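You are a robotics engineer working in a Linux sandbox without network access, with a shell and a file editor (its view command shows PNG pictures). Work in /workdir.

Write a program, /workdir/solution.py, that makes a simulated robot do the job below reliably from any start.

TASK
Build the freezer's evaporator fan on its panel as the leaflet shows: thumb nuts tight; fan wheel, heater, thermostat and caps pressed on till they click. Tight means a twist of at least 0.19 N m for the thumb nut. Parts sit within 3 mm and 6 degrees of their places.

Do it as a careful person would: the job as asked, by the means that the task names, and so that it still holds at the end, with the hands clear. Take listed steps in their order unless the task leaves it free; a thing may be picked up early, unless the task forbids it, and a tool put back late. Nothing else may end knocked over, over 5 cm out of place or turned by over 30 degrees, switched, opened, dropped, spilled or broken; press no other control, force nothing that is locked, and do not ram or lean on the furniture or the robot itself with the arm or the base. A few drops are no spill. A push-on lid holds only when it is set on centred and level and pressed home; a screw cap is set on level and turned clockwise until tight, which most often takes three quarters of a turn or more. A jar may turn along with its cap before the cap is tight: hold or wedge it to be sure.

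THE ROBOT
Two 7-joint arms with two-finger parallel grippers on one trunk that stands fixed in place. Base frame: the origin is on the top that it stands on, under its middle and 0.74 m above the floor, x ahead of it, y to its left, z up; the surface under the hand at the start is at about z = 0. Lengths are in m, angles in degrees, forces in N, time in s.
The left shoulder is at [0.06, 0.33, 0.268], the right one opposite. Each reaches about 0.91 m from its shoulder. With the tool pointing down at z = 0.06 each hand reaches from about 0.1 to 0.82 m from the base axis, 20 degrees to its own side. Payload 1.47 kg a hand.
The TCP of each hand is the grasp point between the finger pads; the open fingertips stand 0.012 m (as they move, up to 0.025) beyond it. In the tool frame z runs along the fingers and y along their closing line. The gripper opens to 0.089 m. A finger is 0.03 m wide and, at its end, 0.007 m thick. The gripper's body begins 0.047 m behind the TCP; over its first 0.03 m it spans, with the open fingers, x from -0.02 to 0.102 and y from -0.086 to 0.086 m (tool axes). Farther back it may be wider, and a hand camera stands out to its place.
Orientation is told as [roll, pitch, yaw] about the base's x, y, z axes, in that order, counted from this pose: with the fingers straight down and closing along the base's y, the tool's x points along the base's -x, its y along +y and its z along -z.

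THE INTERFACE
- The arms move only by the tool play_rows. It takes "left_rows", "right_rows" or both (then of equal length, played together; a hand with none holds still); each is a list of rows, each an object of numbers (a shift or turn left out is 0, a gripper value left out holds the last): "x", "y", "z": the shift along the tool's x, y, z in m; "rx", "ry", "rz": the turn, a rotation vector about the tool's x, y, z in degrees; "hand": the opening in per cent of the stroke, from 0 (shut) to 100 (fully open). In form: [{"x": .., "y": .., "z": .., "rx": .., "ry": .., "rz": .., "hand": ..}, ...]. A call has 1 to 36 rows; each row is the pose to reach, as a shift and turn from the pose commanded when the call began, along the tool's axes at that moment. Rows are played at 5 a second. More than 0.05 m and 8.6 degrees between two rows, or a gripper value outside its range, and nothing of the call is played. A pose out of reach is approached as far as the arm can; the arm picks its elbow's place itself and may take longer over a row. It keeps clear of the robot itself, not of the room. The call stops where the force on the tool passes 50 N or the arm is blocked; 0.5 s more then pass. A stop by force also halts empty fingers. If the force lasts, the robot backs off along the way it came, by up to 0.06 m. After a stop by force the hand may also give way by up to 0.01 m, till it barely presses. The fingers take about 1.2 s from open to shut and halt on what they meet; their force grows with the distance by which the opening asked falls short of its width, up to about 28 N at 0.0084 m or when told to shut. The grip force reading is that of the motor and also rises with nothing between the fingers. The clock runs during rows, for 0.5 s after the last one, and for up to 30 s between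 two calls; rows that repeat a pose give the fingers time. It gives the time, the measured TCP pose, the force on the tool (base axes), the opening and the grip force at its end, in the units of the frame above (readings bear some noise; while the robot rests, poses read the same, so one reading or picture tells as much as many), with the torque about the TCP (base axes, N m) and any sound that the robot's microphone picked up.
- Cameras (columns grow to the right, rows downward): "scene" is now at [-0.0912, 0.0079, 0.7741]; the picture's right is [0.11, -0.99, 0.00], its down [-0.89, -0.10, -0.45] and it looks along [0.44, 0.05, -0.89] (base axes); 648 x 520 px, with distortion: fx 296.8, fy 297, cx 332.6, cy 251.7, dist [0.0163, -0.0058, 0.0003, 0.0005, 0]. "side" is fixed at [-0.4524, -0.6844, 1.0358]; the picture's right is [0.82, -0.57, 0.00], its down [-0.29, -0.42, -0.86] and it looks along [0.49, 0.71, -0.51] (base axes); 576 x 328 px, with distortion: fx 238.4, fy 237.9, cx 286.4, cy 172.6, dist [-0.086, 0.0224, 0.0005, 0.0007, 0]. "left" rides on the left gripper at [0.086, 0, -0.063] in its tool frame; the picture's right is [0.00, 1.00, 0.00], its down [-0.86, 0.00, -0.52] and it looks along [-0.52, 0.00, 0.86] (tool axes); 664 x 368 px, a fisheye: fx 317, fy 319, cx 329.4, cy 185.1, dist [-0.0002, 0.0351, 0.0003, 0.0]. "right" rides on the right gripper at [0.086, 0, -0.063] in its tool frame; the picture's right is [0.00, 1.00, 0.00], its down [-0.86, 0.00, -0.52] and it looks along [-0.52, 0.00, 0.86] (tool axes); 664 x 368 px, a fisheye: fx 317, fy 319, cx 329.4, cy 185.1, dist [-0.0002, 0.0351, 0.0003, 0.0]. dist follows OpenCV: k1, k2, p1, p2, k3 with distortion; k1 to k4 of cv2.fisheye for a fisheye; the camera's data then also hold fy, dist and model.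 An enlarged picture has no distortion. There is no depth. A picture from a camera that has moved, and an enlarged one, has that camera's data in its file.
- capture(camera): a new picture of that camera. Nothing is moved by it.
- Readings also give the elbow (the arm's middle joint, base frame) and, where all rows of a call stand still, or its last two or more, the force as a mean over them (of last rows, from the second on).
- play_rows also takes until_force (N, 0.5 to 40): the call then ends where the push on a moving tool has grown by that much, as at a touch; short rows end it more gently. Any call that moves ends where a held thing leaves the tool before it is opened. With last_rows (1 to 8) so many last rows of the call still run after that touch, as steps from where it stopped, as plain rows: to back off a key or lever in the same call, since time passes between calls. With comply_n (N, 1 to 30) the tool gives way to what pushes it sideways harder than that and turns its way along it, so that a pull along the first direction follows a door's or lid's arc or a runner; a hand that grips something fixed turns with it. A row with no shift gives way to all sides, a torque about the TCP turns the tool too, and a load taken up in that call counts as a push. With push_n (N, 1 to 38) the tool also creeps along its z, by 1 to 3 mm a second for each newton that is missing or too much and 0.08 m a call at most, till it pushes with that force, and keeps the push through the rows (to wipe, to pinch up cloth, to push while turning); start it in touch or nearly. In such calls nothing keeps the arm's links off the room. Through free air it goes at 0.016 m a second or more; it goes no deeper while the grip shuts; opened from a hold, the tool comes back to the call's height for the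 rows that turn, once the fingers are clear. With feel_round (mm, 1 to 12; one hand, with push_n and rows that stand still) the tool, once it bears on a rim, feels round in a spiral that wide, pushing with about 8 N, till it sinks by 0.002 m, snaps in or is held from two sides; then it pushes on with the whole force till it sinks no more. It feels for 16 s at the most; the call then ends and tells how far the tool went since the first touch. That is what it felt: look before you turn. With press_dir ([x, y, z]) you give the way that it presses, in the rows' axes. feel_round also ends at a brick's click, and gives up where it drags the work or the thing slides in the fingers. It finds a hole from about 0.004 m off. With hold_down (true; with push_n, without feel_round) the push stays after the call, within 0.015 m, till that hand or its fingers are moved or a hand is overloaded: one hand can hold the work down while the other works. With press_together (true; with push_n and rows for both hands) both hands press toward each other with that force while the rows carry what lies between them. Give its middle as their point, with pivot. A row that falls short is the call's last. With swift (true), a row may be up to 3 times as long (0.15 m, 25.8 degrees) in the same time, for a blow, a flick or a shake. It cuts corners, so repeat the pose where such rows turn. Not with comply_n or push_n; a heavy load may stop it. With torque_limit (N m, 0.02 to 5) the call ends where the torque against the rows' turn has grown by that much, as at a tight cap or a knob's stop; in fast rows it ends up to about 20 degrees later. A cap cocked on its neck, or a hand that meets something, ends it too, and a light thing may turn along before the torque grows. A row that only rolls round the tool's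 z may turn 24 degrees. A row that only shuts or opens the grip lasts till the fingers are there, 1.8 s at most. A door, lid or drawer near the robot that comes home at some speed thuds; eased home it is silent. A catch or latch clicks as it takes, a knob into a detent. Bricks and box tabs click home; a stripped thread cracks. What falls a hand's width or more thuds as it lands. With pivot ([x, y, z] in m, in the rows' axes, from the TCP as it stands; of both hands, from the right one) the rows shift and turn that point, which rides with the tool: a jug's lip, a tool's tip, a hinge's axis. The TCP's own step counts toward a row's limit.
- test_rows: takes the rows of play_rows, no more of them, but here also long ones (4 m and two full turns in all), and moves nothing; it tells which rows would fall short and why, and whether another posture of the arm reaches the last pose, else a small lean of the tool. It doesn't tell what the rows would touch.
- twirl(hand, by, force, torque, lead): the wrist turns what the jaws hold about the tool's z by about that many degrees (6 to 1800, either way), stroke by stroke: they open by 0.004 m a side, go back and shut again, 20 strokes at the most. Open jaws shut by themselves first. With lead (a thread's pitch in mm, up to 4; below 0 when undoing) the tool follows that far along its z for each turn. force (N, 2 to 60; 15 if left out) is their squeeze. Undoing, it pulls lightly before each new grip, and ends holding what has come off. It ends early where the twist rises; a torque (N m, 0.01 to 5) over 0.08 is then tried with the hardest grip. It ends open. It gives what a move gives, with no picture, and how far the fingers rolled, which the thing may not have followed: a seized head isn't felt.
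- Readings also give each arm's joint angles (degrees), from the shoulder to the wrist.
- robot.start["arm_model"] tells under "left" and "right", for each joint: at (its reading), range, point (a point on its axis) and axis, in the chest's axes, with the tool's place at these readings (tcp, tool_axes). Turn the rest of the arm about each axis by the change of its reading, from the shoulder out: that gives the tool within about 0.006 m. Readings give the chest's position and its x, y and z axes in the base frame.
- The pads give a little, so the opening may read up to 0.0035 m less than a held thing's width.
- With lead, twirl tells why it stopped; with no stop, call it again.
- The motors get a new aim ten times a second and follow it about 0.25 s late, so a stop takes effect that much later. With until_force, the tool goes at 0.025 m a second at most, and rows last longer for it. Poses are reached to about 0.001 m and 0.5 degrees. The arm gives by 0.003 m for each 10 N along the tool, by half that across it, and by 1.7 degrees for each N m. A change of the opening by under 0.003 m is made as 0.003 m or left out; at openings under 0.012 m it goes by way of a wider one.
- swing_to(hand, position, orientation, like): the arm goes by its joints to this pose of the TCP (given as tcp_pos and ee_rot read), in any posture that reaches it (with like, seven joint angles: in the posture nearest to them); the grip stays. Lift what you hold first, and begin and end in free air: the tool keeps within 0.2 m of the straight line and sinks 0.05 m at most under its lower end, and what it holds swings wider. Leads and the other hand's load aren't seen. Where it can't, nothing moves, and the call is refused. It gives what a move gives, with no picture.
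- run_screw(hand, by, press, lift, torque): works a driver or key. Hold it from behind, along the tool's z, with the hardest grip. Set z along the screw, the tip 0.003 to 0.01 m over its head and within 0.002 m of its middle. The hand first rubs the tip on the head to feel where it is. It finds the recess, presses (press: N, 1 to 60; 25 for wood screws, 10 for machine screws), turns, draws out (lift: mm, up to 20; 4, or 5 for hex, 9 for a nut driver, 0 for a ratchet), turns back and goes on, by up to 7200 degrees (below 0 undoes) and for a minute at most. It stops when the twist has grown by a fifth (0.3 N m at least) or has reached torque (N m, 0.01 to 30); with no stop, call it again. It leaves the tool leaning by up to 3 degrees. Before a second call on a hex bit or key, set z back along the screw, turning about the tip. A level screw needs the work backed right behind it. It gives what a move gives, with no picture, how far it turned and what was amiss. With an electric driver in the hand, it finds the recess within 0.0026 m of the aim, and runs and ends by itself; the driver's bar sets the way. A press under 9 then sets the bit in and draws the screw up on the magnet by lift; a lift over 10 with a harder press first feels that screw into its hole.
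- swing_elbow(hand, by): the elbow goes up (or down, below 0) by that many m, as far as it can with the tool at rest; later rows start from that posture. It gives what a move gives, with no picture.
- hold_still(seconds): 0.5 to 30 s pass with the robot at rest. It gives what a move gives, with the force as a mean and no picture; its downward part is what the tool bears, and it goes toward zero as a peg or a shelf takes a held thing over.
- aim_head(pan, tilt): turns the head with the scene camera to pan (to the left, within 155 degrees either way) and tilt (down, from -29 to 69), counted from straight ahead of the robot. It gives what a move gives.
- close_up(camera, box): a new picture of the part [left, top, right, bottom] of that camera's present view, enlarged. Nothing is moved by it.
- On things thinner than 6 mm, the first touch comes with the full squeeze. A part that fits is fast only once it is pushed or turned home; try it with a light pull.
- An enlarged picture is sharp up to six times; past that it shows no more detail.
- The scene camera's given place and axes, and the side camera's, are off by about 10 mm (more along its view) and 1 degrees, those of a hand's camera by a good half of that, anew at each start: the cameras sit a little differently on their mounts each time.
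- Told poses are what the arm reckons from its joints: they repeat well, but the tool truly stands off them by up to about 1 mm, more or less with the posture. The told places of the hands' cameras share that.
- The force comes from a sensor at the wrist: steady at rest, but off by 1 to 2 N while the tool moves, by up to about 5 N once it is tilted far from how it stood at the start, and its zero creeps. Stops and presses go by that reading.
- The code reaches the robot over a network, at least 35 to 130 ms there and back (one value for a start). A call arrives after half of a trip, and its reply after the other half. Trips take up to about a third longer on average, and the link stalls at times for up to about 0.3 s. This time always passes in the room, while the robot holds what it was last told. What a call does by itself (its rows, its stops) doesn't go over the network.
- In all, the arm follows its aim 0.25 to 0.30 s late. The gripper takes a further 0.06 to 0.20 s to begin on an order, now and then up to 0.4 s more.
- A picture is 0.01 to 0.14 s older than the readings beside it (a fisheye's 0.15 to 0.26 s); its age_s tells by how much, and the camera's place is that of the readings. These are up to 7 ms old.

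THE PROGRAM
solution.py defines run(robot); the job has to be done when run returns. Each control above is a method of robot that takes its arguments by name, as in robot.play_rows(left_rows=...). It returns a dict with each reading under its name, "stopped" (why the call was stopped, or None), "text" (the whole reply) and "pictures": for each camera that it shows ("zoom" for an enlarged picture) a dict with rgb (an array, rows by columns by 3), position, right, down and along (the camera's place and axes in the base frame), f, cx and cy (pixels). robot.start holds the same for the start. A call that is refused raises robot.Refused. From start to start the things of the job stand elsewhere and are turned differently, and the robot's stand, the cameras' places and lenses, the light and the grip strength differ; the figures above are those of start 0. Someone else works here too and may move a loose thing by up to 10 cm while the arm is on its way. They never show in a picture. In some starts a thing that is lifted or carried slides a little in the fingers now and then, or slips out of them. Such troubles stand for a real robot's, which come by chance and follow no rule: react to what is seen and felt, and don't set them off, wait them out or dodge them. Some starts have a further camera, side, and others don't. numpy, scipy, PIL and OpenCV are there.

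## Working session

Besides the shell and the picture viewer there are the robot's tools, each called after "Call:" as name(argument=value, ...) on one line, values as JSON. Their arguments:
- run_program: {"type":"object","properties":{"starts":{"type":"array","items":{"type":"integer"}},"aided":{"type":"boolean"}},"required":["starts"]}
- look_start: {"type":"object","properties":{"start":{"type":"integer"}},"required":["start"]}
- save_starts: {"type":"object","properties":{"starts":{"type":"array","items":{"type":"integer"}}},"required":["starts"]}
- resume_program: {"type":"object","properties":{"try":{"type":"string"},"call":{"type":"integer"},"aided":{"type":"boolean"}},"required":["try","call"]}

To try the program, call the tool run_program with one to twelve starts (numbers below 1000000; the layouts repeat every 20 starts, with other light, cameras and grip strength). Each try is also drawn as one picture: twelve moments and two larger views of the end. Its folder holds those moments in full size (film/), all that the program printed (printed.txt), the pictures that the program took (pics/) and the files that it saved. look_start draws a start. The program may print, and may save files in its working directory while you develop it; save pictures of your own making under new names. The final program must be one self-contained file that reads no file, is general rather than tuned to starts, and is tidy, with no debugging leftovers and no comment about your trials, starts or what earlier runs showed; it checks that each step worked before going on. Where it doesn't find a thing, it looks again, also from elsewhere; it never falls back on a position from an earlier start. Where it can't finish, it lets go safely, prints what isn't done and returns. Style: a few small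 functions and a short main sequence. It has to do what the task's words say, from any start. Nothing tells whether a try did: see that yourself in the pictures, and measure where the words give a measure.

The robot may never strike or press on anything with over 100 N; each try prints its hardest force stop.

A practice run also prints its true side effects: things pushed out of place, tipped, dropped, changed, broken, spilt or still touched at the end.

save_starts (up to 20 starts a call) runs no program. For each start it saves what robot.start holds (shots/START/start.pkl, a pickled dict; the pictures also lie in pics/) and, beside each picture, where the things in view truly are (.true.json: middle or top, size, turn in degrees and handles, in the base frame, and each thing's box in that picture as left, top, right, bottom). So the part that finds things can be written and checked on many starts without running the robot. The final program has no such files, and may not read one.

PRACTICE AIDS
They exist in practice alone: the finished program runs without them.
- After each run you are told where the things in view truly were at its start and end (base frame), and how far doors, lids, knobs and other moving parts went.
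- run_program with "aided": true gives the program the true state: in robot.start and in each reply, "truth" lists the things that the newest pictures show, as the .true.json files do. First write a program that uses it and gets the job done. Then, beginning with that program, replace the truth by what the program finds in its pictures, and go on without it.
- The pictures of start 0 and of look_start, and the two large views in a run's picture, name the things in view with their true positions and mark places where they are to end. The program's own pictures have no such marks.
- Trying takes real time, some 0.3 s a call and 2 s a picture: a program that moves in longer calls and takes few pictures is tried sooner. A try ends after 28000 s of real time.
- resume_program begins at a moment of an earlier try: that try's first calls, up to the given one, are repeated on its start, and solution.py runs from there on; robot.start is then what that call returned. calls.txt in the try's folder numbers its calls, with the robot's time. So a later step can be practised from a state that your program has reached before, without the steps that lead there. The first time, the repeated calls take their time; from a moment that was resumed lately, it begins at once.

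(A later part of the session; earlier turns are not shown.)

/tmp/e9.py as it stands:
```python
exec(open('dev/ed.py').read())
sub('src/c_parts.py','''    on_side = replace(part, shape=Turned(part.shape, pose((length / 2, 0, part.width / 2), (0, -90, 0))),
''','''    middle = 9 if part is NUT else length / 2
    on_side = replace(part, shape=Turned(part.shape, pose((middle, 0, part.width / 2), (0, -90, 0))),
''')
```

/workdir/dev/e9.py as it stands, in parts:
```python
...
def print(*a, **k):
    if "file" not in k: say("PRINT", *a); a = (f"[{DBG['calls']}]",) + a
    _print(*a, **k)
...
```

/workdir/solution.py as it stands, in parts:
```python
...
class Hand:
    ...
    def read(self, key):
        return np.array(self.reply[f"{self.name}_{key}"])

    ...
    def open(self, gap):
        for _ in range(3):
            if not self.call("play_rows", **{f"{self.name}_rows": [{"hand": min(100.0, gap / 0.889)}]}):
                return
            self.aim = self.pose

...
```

```bash
cd /workdir && cat src/[a-z]_*.py > solution.py && python3 -c "import ast;ast.parse(open('solution.py').read())" && python3 -m pyflakes solution.py; wc solution.py; cat dev/mk.sh; cat dev/e9.py; cat dev/stats.py
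```

```text
 1389  9228 68418 solution.py
cd /workdir; cat src/[a-z]_*.py dev/debug.py "$@" > solution.py

_run, _ready, _step, _seated, _print, _loose, _slide = run, get_ready, do_step, measure_seated, print, fit_loose, slide_on
def print(*a, **k):
    if "file" not in k: say("PRINT", *a); a = (f"[{DBG['calls']}]",) + a
    _print(*a, **k)
def get_ready(hands, bench):
    if STATE: return load_state(STATE, bench, hands)
    DBG["fits"] = False; _ready(hands, bench); DBG["fits"] = True
    say("mounts", [as_vector(h.mount @ inverse(MOUNT)) for h in hands], as_vector(bench.panel), [p.name for p in bench.missing()])
def do_step(hands, bench, step):
    k = [i for i, s in enumerate(STEPS) if s is step][0]
    if k < len(bench.done) or k >= LAST: return
    say("=====", k, step.part.name); keep(k); _step(hands, bench, step)
def measure_seated(hand, bench, step, seat, *a):
    off = _seated(hand, bench, step, seat, *a)
    if off is None: return say("SEATED", step.part.name, "none")
    c = (inverse(bench.panel @ seat) @ hand.pose)[:3, :3]
    say("SEATED", step.part.name, as_vector(off), "tool", c.T @ off[:3, 3]); return off
def slide_on(hand, bench, step, seat):
    try: _slide(hand, bench, step, seat)
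    finally: hand.part and say("HEIGHT", step.part.name, round(height(hand, bench) - seat[2, 3], 2))
_sightings = sightings
def sightings(view, bench, part, tiles):
    seen = list(_sightings(view, bench, part, tiles))
    if seen: say("SEEN", part.name, "lean", part.lean, "period", part.period, *[f"{s:.2f}@{np.round(t.pose[:3, 3])}" for s, t in seen[:6]])
    return seen
_arrive = arrive
def arrive(hand, goals, gap, solids, *a):
    k = _arrive(hand, goals, gap, solids, *a); say("CROWD", round(crowding(goals[k], gap, solids))); return k
LAST = 20
def run(robot):
    try: _run(Spy(robot))
    except Exception as e:
        import traceback; say("CRASH", traceback.format_exc()); _print("CRASH", repr(e)[:150])
    finally: _flush(); say("END", f"cpu {time.process_time():.0f}")
import sys,re,glob,collections,numpy as np
np.set_printoptions(precision=1,suppress=True,linewidth=200)
def vec(s): return np.array(s.split(),float)
G=collections.defaultdict(list);H=collections.defaultdict(list);S=collections.defaultdict(list);L=collections.defaultdict(list)
for pat in sys.argv[1:]:
  for f in sorted(glob.glob(f'/workdir/runs/{pat}*/log.txt')):
    ls=open(f).read().split('\n'); tilts=[]
    for i,l in enumerate(ls):
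        m=re.search(r'fit ([a-z ]+) ([\d.]+)/(\d+) \[(.*?)\] d \[(.*?)\]',l)
        if m and i+1<len(ls) and "'until_force': 9" in ls[i+1] and vec(m[4])[2]<15: G[m[1]].append(np.r_[vec(m[4])[2],vec(m[5])[2],float(m[2])])
        m=re.search(r'HEIGHT ([a-z ]+) (\S+)',l)
        if m: H[m[1]].append(float(m[2]))
        m=re.search(r'SEATED ([a-z ]+) \[(.*?)\] tool \[(.*?)\]',l)
        if m: S[m[1]].append(np.r_[vec(m[2]),vec(m[3])])
        m=re.search(r'fit PANEL_DETAILS ([\d.]+)/(\d+) \[(.*?)\]',l)
        if m: tilts.append(np.hypot(*vec(m[3])[3:5]))
    if tilts: print(f.split('/')[-2],'tilt',np.percentile(tilts,[50,90]).round(2).tolist(),end='; ')
print()
for k in G:
    g=np.array(G[k]); s=np.array(S[k]) if S[k] else np.zeros((1,9))
    print(f'{k:10s} n={len(g)} held z {np.median(g[:,0]):.2f}±{g[:,0].std():.2f} dz {np.median(g[:,1]):.2f} share {np.median(g[:,2]):.2f} min {g[:,2].min():.2f}| seated z {np.median(s[:,2]):.2f} toolx {np.median(s[:,6]):.2f} y {np.median(s[:,7]):.2f} | H',np.sort(H[k])[[0,len(H[k])//2,-1]] if len(H[k])>14 else np.sort(H[k]))
python3.13: No module named pyflakes
```

Call:
run_program(starts=[72,73,74,75,76,77,78,79,80,81,82,83])

```text
start 72: the program ran to its end; ended at 1434 s after 750 calls; force stops 0; side effects: none; picture: runs/041_start72/film.png
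truly, at the start (base frame, m): fan panel middle [0.295, 0.033, 0.073], turned -87.0 degrees; motor bush middle [0.367, 0.449, 0.011], turned -88.0 degrees; motor bush middle [0.369, 0.391, 0.011], turned -88.0 degrees; fan motor middle [0.405, 0.307, 0.053], turned -88.0 degrees; long spacer middle [0.427, 0.453, 0.032], turned -88.0 degrees; long spacer middle [0.428, 0.398, 0.032], turned -88.0 degrees; motor strap middle [0.26, 0.328, 0.009], turned -88.0 degrees; fan guard middle [0.426, -0.24, 0.012], turned -90.0 degrees; red grommet middle [0.298, -0.38, 0.01], turned -107.0 degrees; red grommet middle [0.346, -0.336, 0.01], turned 57.0 degrees; red grommet middle [0.248, -0.289, 0.01], turned -69.0 degrees; red grommet middle [0.252, -0.345, 0.01], turned -35.0 degrees; thumb nut middle [0.309, 0.445, 0.011], turned -88.0 degrees; thumb nut middle [0.253, 0.443, 0.011], turned -88.0 degrees; evaporator fan wheel middle [0.27, -0.214, 0.019], turned -90.0 degrees; push cap middle [0.314, 0.36, 0.014], turned -88.0 degrees
truly, at the end (base frame, m): fan panel middle [0.295, 0.033, 0.073], turned -87.0 degrees; motor bush middle [0.293, 0.088, 0.061], turned 114.0 degrees; motor bush middle [0.293, 0.088, 0.019], turned -66.0 degrees; fan motor middle [0.307, 0.088, 0.063], turned -88.0 degrees; long spacer middle [0.294, 0.042, 0.04], turned -147.0 degrees; long spacer middle [0.291, 0.134, 0.04], turned -146.0 degrees; motor strap middle [0.293, 0.087, 0.073], turned 92.0 degrees; fan guard middle [0.293, 0.087, 0.136], turned 2.0 degrees; red grommet middle [0.36, 0.027, 0.122], turned -29.0 degrees; red grommet middle [0.231, 0.021, 0.122], turned 140.0 degrees; thumb nut middle [0.29, 0.134, 0.084], turned -160.0 degrees; thumb nut middle [0.295,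 0.042, 0.084], turned 31.0 degrees; evaporator fan wheel middle [0.293, 0.088, 0.108], turned 3.0 degrees; push cap middle [0.354, 0.155, 0.142], turned -120.0 degrees; push cap middle [0.231, 0.021, 0.142], turned -146.0 degrees; push cap middle [0.359, 0.027, 0.142], turned -26.0 degrees
grommet: something is in the way
The fan is built.

start 73: the program ran to its end; ended at 1422 s after 745 calls; force stops 0; side effects: none; picture: runs/041_start73/film.png
truly, at the start (base frame, m): fan panel middle [0.346, 0.052, 0.073], turned 178.0 degrees; motor bush middle [0.332, 0.443, 0.011], turned -82.0 degrees; motor bush middle [0.339, 0.385, 0.011], turned -82.0 degrees; fan motor middle [0.384, 0.305, 0.053], turned -82.0 degrees; long spacer middle [0.391, 0.453, 0.032], turned -82.0 degrees; long spacer middle [0.398, 0.398, 0.032], turned -82.0 degrees; motor strap middle [0.238, 0.311, 0.009], turned -82.0 degrees; fan guard middle [0.426, -0.24, 0.012], turned -90.0 degrees; red grommet middle [0.311, -0.298, 0.01], turned -90.0 degrees; red grommet middle [0.269, -0.128, 0.006], turned -89.0 degrees; red grommet middle [0.271, -0.298, 0.01], turned -90.0 degrees; red grommet middle [0.271, -0.341, 0.01], turned -90.0 degrees; thumb nut middle [0.275, 0.432, 0.011], turned -82.0 degrees; thumb nut middle [0.219, 0.425, 0.011], turned -82.0 degrees; evaporator fan wheel middle [0.257, -0.214, 0.019], turned -94.0 degrees; push cap middle [0.289, 0.348, 0.014], turned -82.0 degrees
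truly, at the end (base frame, m): fan panel middle [0.346, 0.053, 0.073], turned 178.0 degrees; motor bush middle [0.402, 0.052, 0.061], turned 166.0 degrees; motor bush middle [0.402, 0.051, 0.019], turned -104.0 degrees; fan motor middle [0.402, 0.038, 0.063], turned 178.0 degrees; long spacer middle [0.356, 0.053, 0.04], turned -175.0 degrees; long spacer middle [0.447, 0.049, 0.04], turned 176.0 degrees; motor strap middle [0.401, 0.05, 0.073], turned 178.0 degrees; fan guard middle [0.401, 0.051, 0.136], turned -92.0 degrees; red grommet middle [0.339, 0.117, 0.122], turned 18.0 degrees; red grommet middle [0.335, -0.011, 0.122], turned 150.0 degrees; red grommet middle [0.463, -0.015, 0.122], turned 38.0 degrees; red grommet middle [0.467, 0.113, 0.122], turned 76.0 degrees; thumb nut middle [0.355, 0.052, 0.084], turned 33.0 degrees; thumb nut middle [0.447, 0.05, 0.084], turned 23.0 degrees; evaporator fan wheel middle [0.402, 0.052, 0.108], turned -91.0 degrees; push cap middle [0.463, -0.015, 0.142], turned 115.0 degrees
The fan is built.

start 74: the program ran to its end; ended at 1435 s after 761 calls; force stops 0; side effects: none; picture: runs/041_start74/film.png
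truly, at the start (base frame, m): fan panel middle [0.25, 0.065, 0.073], turned 178.0 degrees; motor bush middle [0.359, 0.415, 0.011], turned -89.0 degrees; motor bush middle [0.361, 0.357, 0.011], turned -89.0 degrees; fan motor middle [0.397, 0.273, 0.053], turned -89.0 degrees; long spacer middle [0.419, 0.419, 0.032], turned -89.0 degrees; long spacer middle [0.42, 0.364, 0.032], turned -89.0 degrees; motor strap middle [0.252, 0.294, 0.009], turned -89.0 degrees; fan guard middle [0.426, -0.24, 0.012], turned -90.0 degrees; red grommet middle [0.251, -0.307, 0.01], turned -66.0 degrees; red grommet middle [0.36, -0.119, 0.006], turned -148.0 degrees; red grommet middle [0.238, -0.347, 0.01], turned 108.0 degrees; red grommet middle [0.408, -0.139, 0.006], turned 63.0 degrees; thumb nut middle [0.301, 0.411, 0.011], turned -89.0 degrees; thumb nut middle [0.245, 0.409, 0.011], turned -89.0 degrees; evaporator fan wheel middle [0.27, -0.214, 0.019], turned -90.0 degrees; push cap middle [0.306, 0.326, 0.014], turned -89.0 degrees
truly, at the end (base frame, m): fan panel middle [0.25, 0.065, 0.073], turned 179.0 degrees; motor bush middle [0.305, 0.064, 0.019], turned 160.0 degrees; motor bush middle [0.306, 0.064, 0.061], turned -106.0 degrees; fan motor middle [0.305, 0.051, 0.063], turned 179.0 degrees; long spacer middle [0.259, 0.065, 0.04], turned 180.0 degrees; long spacer middle [0.352, 0.063, 0.04], turned -180.0 degrees; motor strap middle [0.306, 0.064, 0.073], turned 179.0 degrees; fan guard middle [0.305, 0.064, 0.136], turned -92.0 degrees; red grommet middle [0.24, 0.002, 0.122], turned -106.0 degrees; red grommet middle [0.243, 0.13, 0.122], turned 96.0 degrees; thumb nut middle [0.351, 0.063, 0.084], turned 157.0 degrees; thumb nut middle [0.259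, 0.065, 0.084], turned 63.0 degrees; evaporator fan wheel middle [0.305, 0.065, 0.108], turned -91.0 degrees; push cap middle [0.368, -0.002, 0.142], turned -68.0 degrees; push cap middle [0.243, 0.13, 0.142], turned 10.0 degrees; push cap middle [0.24, 0.002, 0.142], turned -110.0 degrees
bush: the fingers missed the part
The fan is built.

start 75: the program ran to its end; ended at 1463 s after 737 calls; force stops 0; side effects: none; picture: runs/041_start75/film.png
truly, at the start (base frame, m): fan panel middle [0.286, -0.011, 0.073], turned 169.0 degrees; motor bush middle [0.367, 0.448, 0.011], turned -99.0 degrees; motor bush middle [0.359, 0.39, 0.011], turned -99.0 degrees; fan motor middle [0.38, 0.301, 0.053], turned -99.0 degrees; long spacer middle [0.427, 0.441, 0.032], turned -99.0 degrees; long spacer middle [0.419, 0.386, 0.032], turned -99.0 degrees; motor strap middle [0.241, 0.347, 0.009], turned -99.0 degrees; fan guard middle [0.426, -0.24, 0.012], turned -90.0 degrees; red grommet middle [0.314, -0.378, 0.01], turned -92.0 degrees; red grommet middle [0.412, -0.35, 0.01], turned 9.0 degrees; red grommet middle [0.271, -0.298, 0.01], turned -90.0 degrees; red grommet middle [0.271, -0.341, 0.01], turned -90.0 degrees; thumb nut middle [0.31, 0.453, 0.011], turned -99.0 degrees; thumb nut middle [0.254, 0.462, 0.011], turned -99.0 degrees; evaporator fan wheel middle [0.27, -0.214, 0.019], turned -90.0 degrees; push cap middle [0.3, 0.369, 0.014], turned -99.0 degrees
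truly, at the end (base frame, m): fan panel middle [0.287, -0.011, 0.073], turned 169.0 degrees; motor bush middle [0.342, -0.021, 0.061], turned -159.0 degrees; motor bush middle [0.341, -0.02, 0.019], turned -130.0 degrees; fan motor middle [0.339, -0.034, 0.063], turned 170.0 degrees; long spacer middle [0.296, -0.012, 0.04], turned 161.0 degrees; long spacer middle [0.386, -0.03, 0.04], turned -110.0 degrees; motor strap middle [0.341, -0.021, 0.073], turned 169.0 degrees; fan guard middle [0.34, -0.021, 0.136], turned -11.0 degrees; red grommet middle [0.266, -0.072, 0.122], turned 137.0 degrees; red grommet middle [0.415, 0.03, 0.122], turned 40.0 degrees; red grommet middle [0.392, -0.095, 0.122], turned -3.0 degrees; red grommet middle [0.29, 0.054, 0.122], turned 149.0 degrees; thumb nut middle [0.386, -0.03, 0.084], turned -103.0 degrees; thumb nut middle [0.295, -0.013, 0.084], turned -124.0 degrees; evaporator fan wheel middle [0.342, -0.02, 0.108], turned -100.0 degrees; push cap middle [0.392, -0.096, 0.142], turned 161.0 degrees
thumb nut: things no longer lie as they did
The fan is built.

start 76: the program ran to its end; ended at 1477 s after 766 calls; force stops 0; side effects: none; picture: runs/041_start76/film.png
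truly, at the start (base frame, m): fan panel middle [0.314, 0.035, 0.073], turned -177.0 degrees; motor bush middle [0.334, 0.409, 0.011], turned -77.0 degrees; motor bush middle [0.346, 0.352, 0.011], turned -77.0 degrees; fan motor middle [0.398, 0.277, 0.053], turned -77.0 degrees; long spacer middle [0.392, 0.424, 0.032], turned -77.0 degrees; long spacer middle [0.404, 0.37, 0.032], turned -77.0 degrees; motor strap middle [0.252, 0.27, 0.009], turned -77.0 degrees; fan guard middle [0.426, -0.24, 0.012], turned -90.0 degrees; red grommet middle [0.415, -0.335, 0.01], turned 175.0 degrees; red grommet middle [0.357, -0.346, 0.01], turned 57.0 degrees; red grommet middle [0.299, -0.375, 0.01], turned 116.0 degrees; red grommet middle [0.25, -0.349, 0.01], turned 30.0 degrees; thumb nut middle [0.278, 0.393, 0.011], turned -77.0 degrees; thumb nut middle [0.223, 0.381, 0.011], turned -77.0 degrees; evaporator fan wheel middle [0.27, -0.214, 0.019], turned -90.0 degrees; push cap middle [0.299, 0.311, 0.014], turned -77.0 degrees
truly, at the end (base frame, m): fan panel middle [0.313, 0.035, 0.073], turned -176.0 degrees; motor bush middle [0.369, 0.039, 0.061], turned 155.0 degrees; motor bush middle [0.369, 0.039, 0.019], turned -65.0 degrees; fan motor middle [0.37, 0.025, 0.063], turned -177.0 degrees; long spacer middle [0.322, 0.036, 0.04], turned 176.0 degrees; long spacer middle [0.414, 0.041, 0.04], turned -84.0 degrees; motor strap middle [0.368, 0.038, 0.073], turned -176.0 degrees; fan guard middle [0.368, 0.038, 0.136], turned -86.0 degrees; red grommet middle [0.429, 0.106, 0.122], turned -168.0 degrees; red grommet middle [0.301, 0.099, 0.122], turned 110.0 degrees; red grommet middle [0.309, -0.029, 0.122], turned 166.0 degrees; red grommet middle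 [0.436, -0.021, 0.122], turned 176.0 degrees; thumb nut middle [0.414, 0.041, 0.084], turned 147.0 degrees; thumb nut middle [0.322, 0.036, 0.084], turned 101.0 degrees; evaporator fan wheel middle [0.369, 0.039, 0.108], turned -86.0 degrees; push cap middle [0.436, -0.022, 0.142], turned -64.0 degrees
grommet: something is in the way
The fan is built.

start 77: the program ran to its end; ended at 1477 s after 759 calls; force stops 0; side effects: none; picture: runs/041_start77/film.png
truly, at the start (base frame, m): fan panel middle [0.27, 0.07, 0.073], turned -152.0 degrees; motor bush middle [0.341, 0.488, 0.011], turned -89.0 degrees; motor bush middle [0.342, 0.43, 0.011], turned -89.0 degrees; fan motor middle [0.377, 0.346, 0.053], turned -89.0 degrees; long spacer middle [0.401, 0.491, 0.032], turned -89.0 degrees; long spacer middle [0.402, 0.436, 0.032], turned -89.0 degrees; motor strap middle [0.233, 0.368, 0.009], turned -89.0 degrees; fan guard middle [0.426, -0.19, 0.012], turned -90.0 degrees; red grommet middle [0.365, -0.301, 0.01], turned -1.0 degrees; red grommet middle [0.33, -0.246, 0.01], turned -76.0 degrees; red grommet middle [0.271, -0.248, 0.01], turned -90.0 degrees; red grommet middle [0.281, -0.278, 0.01], turned 87.0 degrees; thumb nut middle [0.283, 0.484, 0.011], turned -89.0 degrees; thumb nut middle [0.227, 0.483, 0.011], turned -89.0 degrees; evaporator fan wheel middle [0.27, -0.164, 0.019], turned -90.0 degrees; push cap middle [0.288, 0.399, 0.014], turned -89.0 degrees
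truly, at the end (base frame, m): fan panel middle [0.271, 0.07, 0.073], turned -152.0 degrees; motor bush middle [0.32, 0.096, 0.061], turned -164.0 degrees; motor bush middle [0.32, 0.096, 0.019], turned -131.0 degrees; fan motor middle [0.326, 0.084, 0.063], turned -152.0 degrees; long spacer middle [0.279, 0.073, 0.04], turned -152.0 degrees; long spacer middle [0.36, 0.116, 0.04], turned -152.0 degrees; motor strap middle [0.32, 0.095, 0.073], turned -152.0 degrees; fan guard middle [0.319, 0.095, 0.136], turned -62.0 degrees; red grommet middle [0.347, 0.181, 0.122], turned 63.0 degrees; red grommet middle [0.406, 0.068, 0.122], turned -66.0 degrees; red grommet middle [0.292, 0.009, 0.122], turned 26.0 degrees; red grommet middle [0.233, 0.123, 0.122], turned -88.0 degrees; thumb nut middle [0.36, 0.116, 0.084], turned 141.0 degrees; thumb nut middle [0.278, 0.074, 0.084], turned 80.0 degrees; evaporator fan wheel middle [0.32, 0.096, 0.108], turned -63.0 degrees; push cap middle [0.406, 0.068, 0.142], turned -162.0 degrees
The fan is built.

start 78: the program ran to its end; ended at 1556 s after 780 calls; force stops 0; side effects: none; picture: runs/041_start78/film.png
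truly, at the start (base frame, m): fan panel middle [0.238, 0.031, 0.073], turned 152.0 degrees; motor bush middle [0.351, 0.425, 0.011], turned -96.0 degrees; motor bush middle [0.345, 0.367, 0.011], turned -96.0 degrees; fan motor middle [0.371, 0.279, 0.053], turned -96.0 degrees; long spacer middle [0.411, 0.421, 0.032], turned -96.0 degrees; long spacer middle [0.406, 0.366, 0.032], turned -96.0 degrees; motor strap middle [0.23, 0.318, 0.009], turned -96.0 degrees; fan guard middle [0.426, -0.24, 0.012], turned -90.0 degrees; red grommet middle [0.306, -0.313, 0.01], turned -134.0 degrees; red grommet middle [0.234, -0.318, 0.01], turned -23.0 degrees; red grommet middle [0.271, -0.298, 0.01], turned -90.0 degrees; red grommet middle [0.335, -0.35, 0.01], turned -128.0 degrees; thumb nut middle [0.293, 0.427, 0.011], turned -96.0 degrees; thumb nut middle [0.237, 0.433, 0.011], turned -96.0 degrees; evaporator fan wheel middle [0.27, -0.214, 0.019], turned -90.0 degrees; push cap middle [0.288, 0.342, 0.014], turned -96.0 degrees
truly, at the end (base frame, m): fan panel middle [0.238, 0.031, 0.073], turned 152.0 degrees; motor bush middle [0.287, 0.006, 0.061], turned 127.0 degrees; motor bush middle [0.287, 0.005, 0.019], turned -143.0 degrees; fan motor middle [0.281, -0.007, 0.063], turned 153.0 degrees; long spacer middle [0.246, 0.026, 0.04], turned 166.0 degrees; long spacer middle [0.327, -0.017, 0.04], turned -124.0 degrees; motor strap middle [0.287, 0.004, 0.073], turned 152.0 degrees; fan guard middle [0.286, 0.005, 0.136], turned -28.0 degrees; red grommet middle [0.313, -0.082, 0.122], turned -146.0 degrees; red grommet middle [0.2, -0.021, 0.122], turned 130.0 degrees; red grommet middle [0.26, 0.092, 0.122], turned 159.0 degrees; red grommet middle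 [0.373, 0.032, 0.122], turned -91.0 degrees; thumb nut middle [0.327, -0.017, 0.084], turned 129.0 degrees; thumb nut middle [0.246, 0.026, 0.084], turned 76.0 degrees; evaporator fan wheel middle [0.287, 0.006, 0.108], turned -118.0 degrees; push cap middle [0.313, -0.082, 0.142], turned 96.0 degrees
thermostat: things no longer lie as they did
The fan is built.

start 79: the program ran to its end; ended at 1526 s after 817 calls; force stops 0; side effects: none; picture: runs/041_start79/film.png
truly, at the start (base frame, m): fan panel middle [0.276, 0.163, 0.073], turned 169.0 degrees; motor bush middle [0.332, 0.557, 0.011], turned -85.0 degrees; motor bush middle [0.337, 0.5, 0.011], turned -85.0 degrees; fan motor middle [0.378, 0.418, 0.053], turned -85.0 degrees; long spacer middle [0.392, 0.564, 0.032], turned -85.0 degrees; long spacer middle [0.397, 0.51, 0.032], turned -85.0 degrees; motor strap middle [0.233, 0.43, 0.009], turned -85.0 degrees; fan guard middle [0.426, -0.14, 0.012], turned -90.0 degrees; red grommet middle [0.314, -0.232, 0.01], turned -27.0 degrees; red grommet middle [0.307, -0.272, 0.01], turned -16.0 degrees; red grommet middle [0.241, -0.197, 0.01], turned -5.0 degrees; red grommet middle [0.372, -0.029, 0.006], turned 93.0 degrees; thumb nut middle [0.275, 0.549, 0.011], turned -85.0 degrees; thumb nut middle [0.219, 0.545, 0.011], turned -85.0 degrees; evaporator fan wheel middle [0.27, -0.114, 0.019], turned -90.0 degrees; push cap middle [0.285, 0.465, 0.014], turned -85.0 degrees
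truly, at the end (base frame, m): fan panel middle [0.276, 0.163, 0.073], turned 169.0 degrees; motor bush middle [0.331, 0.152, 0.061], turned -168.0 degrees; motor bush middle [0.331, 0.151, 0.019], turned -178.0 degrees; fan motor middle [0.328, 0.138, 0.063], turned 168.0 degrees; long spacer middle [0.285, 0.161, 0.04], turned 154.0 degrees; long spacer middle [0.376, 0.143, 0.04], turned 163.0 degrees; motor strap middle [0.331, 0.152, 0.073], turned 169.0 degrees; fan guard middle [0.33, 0.152, 0.136], turned -101.0 degrees; red grommet middle [0.405, 0.203, 0.122], turned 86.0 degrees; red grommet middle [0.255, 0.102, 0.122], turned -29.0 degrees; thumb nut middle [0.375, 0.143, 0.084], turned 157.0 degrees; thumb nut middle [0.285, 0.161, 0.084], turned -175.0 degrees; evaporator fan wheel middle [0.331, 0.151, 0.108], turned -101.0 degrees; push cap middle [0.38, 0.077, 0.142], turned 154.0 degrees; push cap middle [0.28, 0.227, 0.142], turned -97.0 degrees; push cap middle [0.255, 0.102, 0.142], turned 95.0 degrees
thermostat: the arm can't get there
The fan is built.

start 80: the program ran to its end; ended at 1455 s after 753 calls; force stops 0; side effects: none; picture: runs/041_start80/film.png
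truly, at the start (base frame, m): fan panel middle [0.262, 0.03, 0.073], turned 167.0 degrees; motor bush middle [0.341, 0.46, 0.011], turned -89.0 degrees; motor bush middle [0.343, 0.402, 0.011], turned -89.0 degrees; fan motor middle [0.379, 0.318, 0.053], turned -89.0 degrees; long spacer middle [0.401, 0.463, 0.032], turned -89.0 degrees; long spacer middle [0.402, 0.408, 0.032], turned -89.0 degrees; motor strap middle [0.234, 0.339, 0.009], turned -89.0 degrees; fan guard middle [0.426, -0.24, 0.012], turned -90.0 degrees; red grommet middle [0.41, -0.338, 0.01], turned 13.0 degrees; red grommet middle [0.311, -0.341, 0.01], turned -90.0 degrees; red grommet middle [0.238, -0.292, 0.01], turned 40.0 degrees; red grommet middle [0.249, -0.36, 0.01], turned 146.0 degrees; thumb nut middle [0.283, 0.455, 0.011], turned -89.0 degrees; thumb nut middle [0.227, 0.454, 0.011], turned -89.0 degrees; evaporator fan wheel middle [0.27, -0.214, 0.019], turned -90.0 degrees; push cap middle [0.288, 0.37, 0.014], turned -89.0 degrees
truly, at the end (base frame, m): fan panel middle [0.262, 0.03, 0.073], turned 167.0 degrees; motor bush middle [0.316, 0.018, 0.061], turned 149.0 degrees; motor bush middle [0.316, 0.018, 0.019], turned -171.0 degrees; fan motor middle [0.313, 0.005, 0.063], turned 167.0 degrees; long spacer middle [0.271, 0.028, 0.04], turned 167.0 degrees; long spacer middle [0.361, 0.006, 0.04], turned 168.0 degrees; motor strap middle [0.316, 0.018, 0.073], turned 167.0 degrees; fan guard middle [0.315, 0.017, 0.136], turned -13.0 degrees; red grommet middle [0.363, -0.06, 0.122], turned -5.0 degrees; red grommet middle [0.393, 0.065, 0.122], turned -53.0 degrees; red grommet middle [0.239, -0.03, 0.122], turned -4.0 degrees; red grommet middle [0.268,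 0.095, 0.122], turned 74.0 degrees; thumb nut middle [0.36, 0.007, 0.084], turned 99.0 degrees; thumb nut middle [0.271, 0.028, 0.084], turned -78.0 degrees; evaporator fan wheel middle [0.316, 0.018, 0.108], turned -103.0 degrees; push cap middle [0.363, -0.06, 0.142], turned 157.0 degrees
The fan is built.

start 81: the program ran to its end; ended at 1466 s after 725 calls; force stops 0; side effects: none; picture: runs/041_start81/film.png
truly, at the start (base frame, m): fan panel middle [0.266, 0.055, 0.073], turned 13.0 degrees; motor bush middle [0.375, 0.446, 0.011], turned -90.0 degrees; motor bush middle [0.375, 0.388, 0.011], turned -90.0 degrees; fan motor middle [0.41, 0.303, 0.053], turned -90.0 degrees; long spacer middle [0.435, 0.449, 0.032], turned -90.0 degrees; long spacer middle [0.435, 0.394, 0.032], turned -90.0 degrees; motor strap middle [0.266, 0.327, 0.009], turned -90.0 degrees; fan guard middle [0.426, -0.24, 0.012], turned -90.0 degrees; red grommet middle [0.31, -0.384, 0.01], turned 134.0 degrees; red grommet middle [0.334, -0.336, 0.01], turned 144.0 degrees; red grommet middle [0.259, -0.298, 0.01], turned -132.0 degrees; red grommet middle [0.307, -0.3, 0.01], turned -101.0 degrees; thumb nut middle [0.317, 0.443, 0.011], turned -90.0 degrees; thumb nut middle [0.261, 0.442, 0.011], turned -90.0 degrees; evaporator fan wheel middle [0.27, -0.214, 0.019], turned -90.0 degrees; push cap middle [0.32, 0.358, 0.014], turned -90.0 degrees
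truly, at the end (base frame, m): fan panel middle [0.266, 0.055, 0.073], turned 13.0 degrees; motor bush middle [0.212, 0.042, 0.061], turned 174.0 degrees; motor bush middle [0.212, 0.043, 0.019], turned -96.0 degrees; fan motor middle [0.209, 0.056, 0.063], turned 13.0 degrees; long spacer middle [0.257, 0.053, 0.04], turned 163.0 degrees; long spacer middle [0.167, 0.033, 0.04], turned 104.0 degrees; motor strap middle [0.213, 0.042, 0.073], turned -167.0 degrees; fan guard middle [0.213, 0.043, 0.136], turned 13.0 degrees; red grommet middle [0.26, 0.12, 0.122], turned -73.0 degrees; red grommet middle [0.289, -0.004, 0.122], turned 105.0 degrees; red grommet middle [0.165, -0.034, 0.122], turned -175.0 degrees; red grommet middle [0.136, 0.09, 0.122], turned 85.0 degrees; thumb nut middle [0.167, 0.032, 0.084], turned 40.0 degrees; thumb nut middle [0.257, 0.053, 0.084], turned 27.0 degrees; evaporator fan wheel middle [0.212, 0.042, 0.108], turned 14.0 degrees; push cap middle [0.135, 0.09, 0.142], turned 53.0 degrees
The fan is built.

start 82: the program ran to its end; ended at 1554 s after 800 calls; force stops 0; side effects: none; picture: runs/041_start82/film.png
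truly, at the start (base frame, m): fan panel middle [0.232, 0.028, 0.073], turned -170.0 degrees; motor bush middle [0.363, 0.401, 0.011], turned -101.0 degrees; motor bush middle [0.352, 0.344, 0.011], turned -101.0 degrees; fan motor middle [0.37, 0.255, 0.053], turned -101.0 degrees; long spacer middle [0.423, 0.392, 0.032], turned -101.0 degrees; long spacer middle [0.412, 0.338, 0.032], turned -101.0 degrees; motor strap middle [0.233, 0.306, 0.009], turned -101.0 degrees; fan guard middle [0.426, -0.24, 0.012], turned -90.0 degrees; red grommet middle [0.294, -0.334, 0.01], turned -153.0 degrees; red grommet middle [0.319, -0.397, 0.01], turned -119.0 degrees; red grommet middle [0.374, -0.338, 0.01], turned -23.0 degrees; red grommet middle [0.279, -0.389, 0.01], turned -7.0 degrees; thumb nut middle [0.306, 0.409, 0.011], turned -101.0 degrees; thumb nut middle [0.251, 0.42, 0.011], turned -101.0 degrees; evaporator fan wheel middle [0.27, -0.214, 0.019], turned -90.0 degrees; push cap middle [0.293, 0.325, 0.014], turned -101.0 degrees
truly, at the end (base frame, m): fan panel middle [0.232, 0.028, 0.073], turned -170.0 degrees; motor bush middle [0.287, 0.039, 0.061], turned 177.0 degrees; motor bush middle [0.286, 0.038, 0.019], turned -111.0 degrees; fan motor middle [0.289, 0.025, 0.063], turned -169.0 degrees; long spacer middle [0.241, 0.029, 0.04], turned -171.0 degrees; long spacer middle [0.331, 0.046, 0.04], turned -143.0 degrees; motor strap middle [0.287, 0.038, 0.073], turned -170.0 degrees; fan guard middle [0.286, 0.038, 0.136], turned -80.0 degrees; red grommet middle [0.337, 0.113, 0.122], turned -93.0 degrees; red grommet middle [0.235, -0.036, 0.122], turned 136.0 degrees; red grommet middle [0.36, -0.014, 0.122], turned 22.0 degrees; thumb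 nut middle [0.331, 0.046, 0.084], turned 122.0 degrees; thumb nut middle [0.241, 0.03, 0.084], turned -95.0 degrees; evaporator fan wheel middle [0.287, 0.039, 0.108], turned -79.0 degrees; push cap middle [0.36, -0.014, 0.142], turned 178.0 degrees; push cap middle [0.212, 0.09, 0.142], turned -70.0 degrees
grommet: the part slipped out of the fingers
grommet: the part is not on its seat
guard: the part slipped out of the fingers
The fan is built.

start 83: the program ran to its end; ended at 1505 s after 789 calls; force stops 0; side effects: none; picture: runs/041_start83/film.png
truly, at the start (base frame, m): fan panel middle [0.294, 0.031, 0.073], turned -87.0 degrees; motor bush middle [0.312, 0.434, 0.011], turned -81.0 degrees; motor bush middle [0.321, 0.377, 0.011], turned -81.0 degrees; fan motor middle [0.367, 0.298, 0.053], turned -81.0 degrees; long spacer middle [0.371, 0.445, 0.032], turned -81.0 degrees; long spacer middle [0.379, 0.39, 0.032], turned -81.0 degrees; motor strap middle [0.221, 0.301, 0.009], turned -81.0 degrees; fan guard middle [0.376, -0.24, 0.012], turned -90.0 degrees; red grommet middle [0.251, -0.379, 0.01], turned -62.0 degrees; red grommet middle [0.238, -0.332, 0.01], turned -115.0 degrees; red grommet middle [0.221, -0.298, 0.01], turned -90.0 degrees; red grommet middle [0.184, -0.296, 0.01], turned 157.0 degrees; thumb nut middle [0.255, 0.422, 0.011], turned -81.0 degrees; thumb nut middle [0.2, 0.414, 0.011], turned -81.0 degrees; evaporator fan wheel middle [0.22, -0.214, 0.019], turned -90.0 degrees; push cap middle [0.271, 0.339, 0.014], turned -81.0 degrees
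truly, at the end (base frame, m): fan panel middle [0.294, 0.032, 0.073], turned -87.0 degrees; motor bush middle [0.291, 0.086, 0.061], turned 121.0 degrees; motor bush middle [0.291, 0.086, 0.019], turned -161.0 degrees; fan motor middle [0.305, 0.087, 0.063], turned -88.0 degrees; long spacer middle [0.294, 0.04, 0.04], turned -158.0 degrees; long spacer middle [0.288, 0.132, 0.04], turned -108.0 degrees; motor strap middle [0.29, 0.086, 0.073], turned 93.0 degrees; fan guard middle [0.291, 0.086, 0.136], turned 3.0 degrees; red grommet middle [0.231, 0.019, 0.122], turned 166.0 degrees; red grommet middle [0.351, 0.155, 0.122], turned 171.0 degrees; red grommet middle [0.359, 0.026, 0.122], turned 151.0 degrees; thumb nut middle [0.288, 0.132, 0.084], turned -164.0 degrees; thumb nut middle [0.294, 0.041, 0.084], turned -50.0 degrees; evaporator fan wheel middle [0.291, 0.086, 0.108], turned 92.0 degrees; push cap middle [0.351, 0.154, 0.142], turned -180.0 degrees; push cap middle [0.231, 0.019, 0.142], turned 40.0 degrees
The fan is built.
```

```bash
cd /workdir && ls runs/041_start72 runs/041_start72/film && python3 -c "
from PIL import Image
import glob
for f in sorted(glob.glob('runs/041_start72/film/*')): print(f, Image.open(f).size if f.endswith(('png','jpg')) else '')
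print(Image.open('runs/041_start72/film.png').size)"; ls runs/041_start72/pics | wc -l; du -sh runs; df -h /workdir | tail -1
```

```text
runs/041_start72:
calls.txt
film
film.png
pics
printed.txt
solution.py

runs/041_start72/film:
00_0s.png
01_60s.png
02_100s.png
03_149s.png
04_193s.png
05_274s.png
06_342s.png
07_572s.png
08_789s.png
09_1089s.png
10_1274s.png
11_1434s.png
runs/041_start72/film/00_0s.png (640, 400)
runs/041_start72/film/01_60s.png (640, 400)
runs/041_start72/film/02_100s.png (640, 400)
runs/041_start72/film/03_149s.png (640, 400)
runs/041_start72/film/04_193s.png (640, 400)
runs/041_start72/film/05_274s.png (640, 400)
runs/041_start72/film/06_342s.png (640, 400)
runs/041_start72/film/07_572s.png (640, 400)
runs/041_start72/film/08_789s.png (640, 400)
runs/041_start72/film/09_1089s.png (640, 400)
runs/041_start72/film/10_1274s.png (640, 400)
runs/041_start72/film/11_1434s.png (640, 400)
(1280, 1000)
540
16G	runs
/dev/vda        252G   18G   64G  22% /
```

View /workdir/runs/041_start82/film.png

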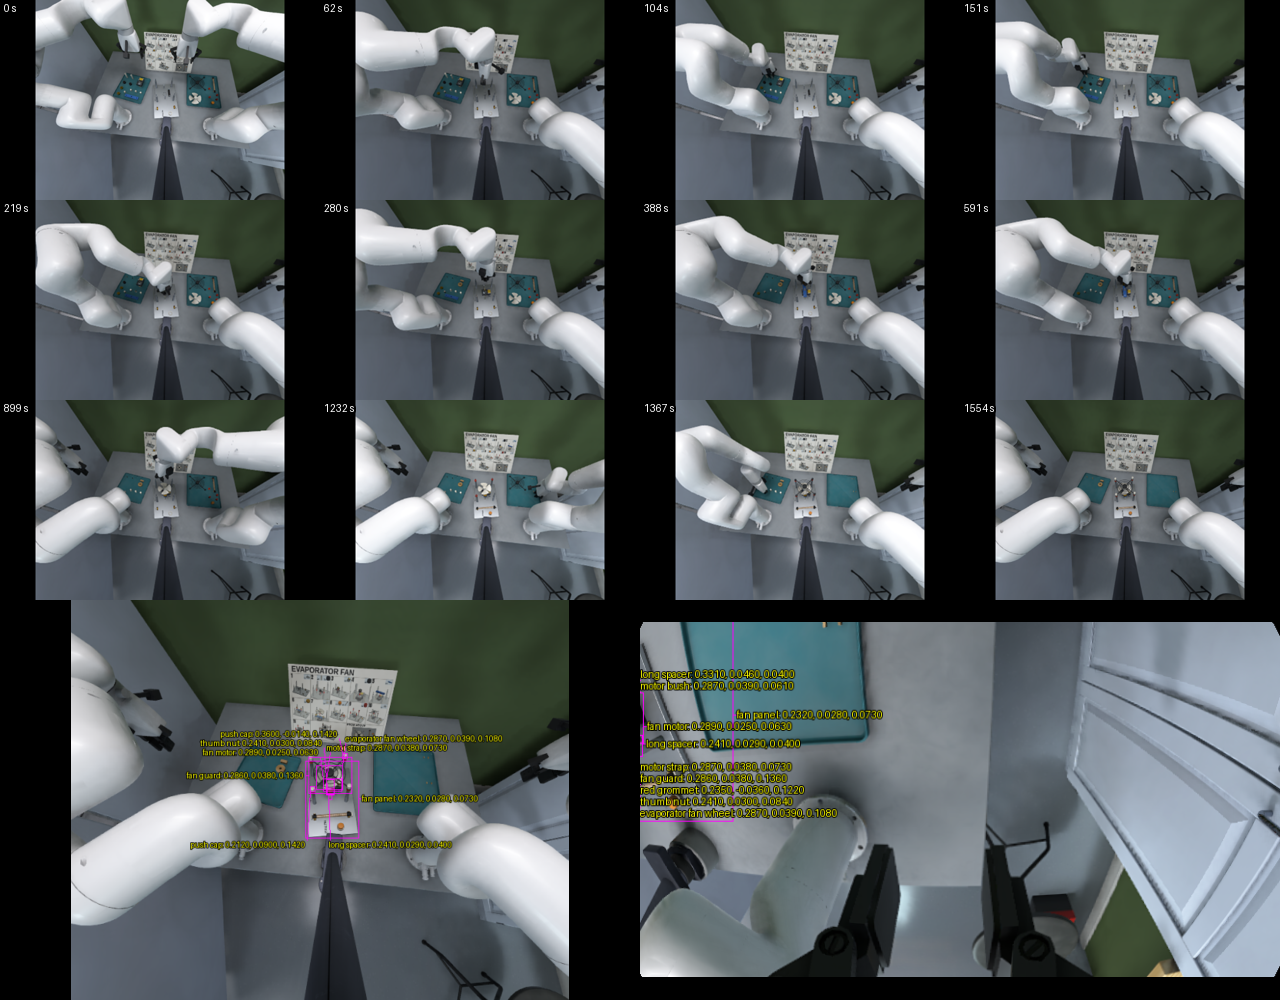

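```bash
cd /workdir && ls runs/041_start72/pics | tail -12; tail -12 runs/041_start72/calls.txt | cut -c1-200; cat dev/mont.py
```

```text
786_zoom.json
786_zoom.png
787_zoom.json
787_zoom.png
789_zoom.json
789_zoom.png
790_zoom.json
790_zoom.png
798_zoom.json
798_zoom.png
799_zoom.json
799_zoom.png
739 1417.0 s close_up
740 1418.8 s play_rows
741 1421.0 s play_rows
742 1422.2 s play_rows
743 1424.2 s play_rows
744 1426.6 s play_rows
745 1427.6 s play_rows
746 1429.0 s play_rows
747 1429.3 s close_up
748 1429.7 s close_up
749 1431.2 s play_rows
750 1433.8 s swing_to
import sys,cv2,numpy as np
out,cols,*fs=sys.argv[1:]; cols=int(cols)
ims=[cv2.imread(f) for f in fs]
H=max(i.shape[0] for i in ims); W=max(i.shape[1] for i in ims)
ims=[cv2.copyMakeBorder(i,0,H-i.shape[0],0,W-i.shape[1],0) for i in ims]
while len(ims)%cols: ims.append(np.zeros_like(ims[0]))
cv2.imwrite(out,np.vstack([np.hstack(ims[r:r+cols]) for r in range(0,len(ims),cols)]))
```

```bash
cd /workdir && fs=""; for s in 72 73 74 75 76 77 78 79 80 81 82 83; do fs="$fs $(ls runs/041_start$s/pics/*_zoom.png | sort -t/ -k4 -n | tail -2 | head -1)"; done; echo $fs; python3 dev/mont.py viz/a.png 4 $fs; python3 -c "
from PIL import Image
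im=Image.open('viz/a.png'); print(im.size); im.thumbnail((1900,1900)); im.save('viz/a.png')"
```

```text
runs/041_start72/pics/798_zoom.png runs/041_start73/pics/793_zoom.png runs/041_start74/pics/809_zoom.png runs/041_start75/pics/786_zoom.png runs/041_start76/pics/816_zoom.png runs/041_start77/pics/808_zoom.png runs/041_start78/pics/832_zoom.png runs/041_start79/pics/867_zoom.png runs/041_start80/pics/801_zoom.png runs/041_start81/pics/773_zoom.png runs/041_start82/pics/849_zoom.png runs/041_start83/pics/838_zoom.png
(2656, 1992)
```

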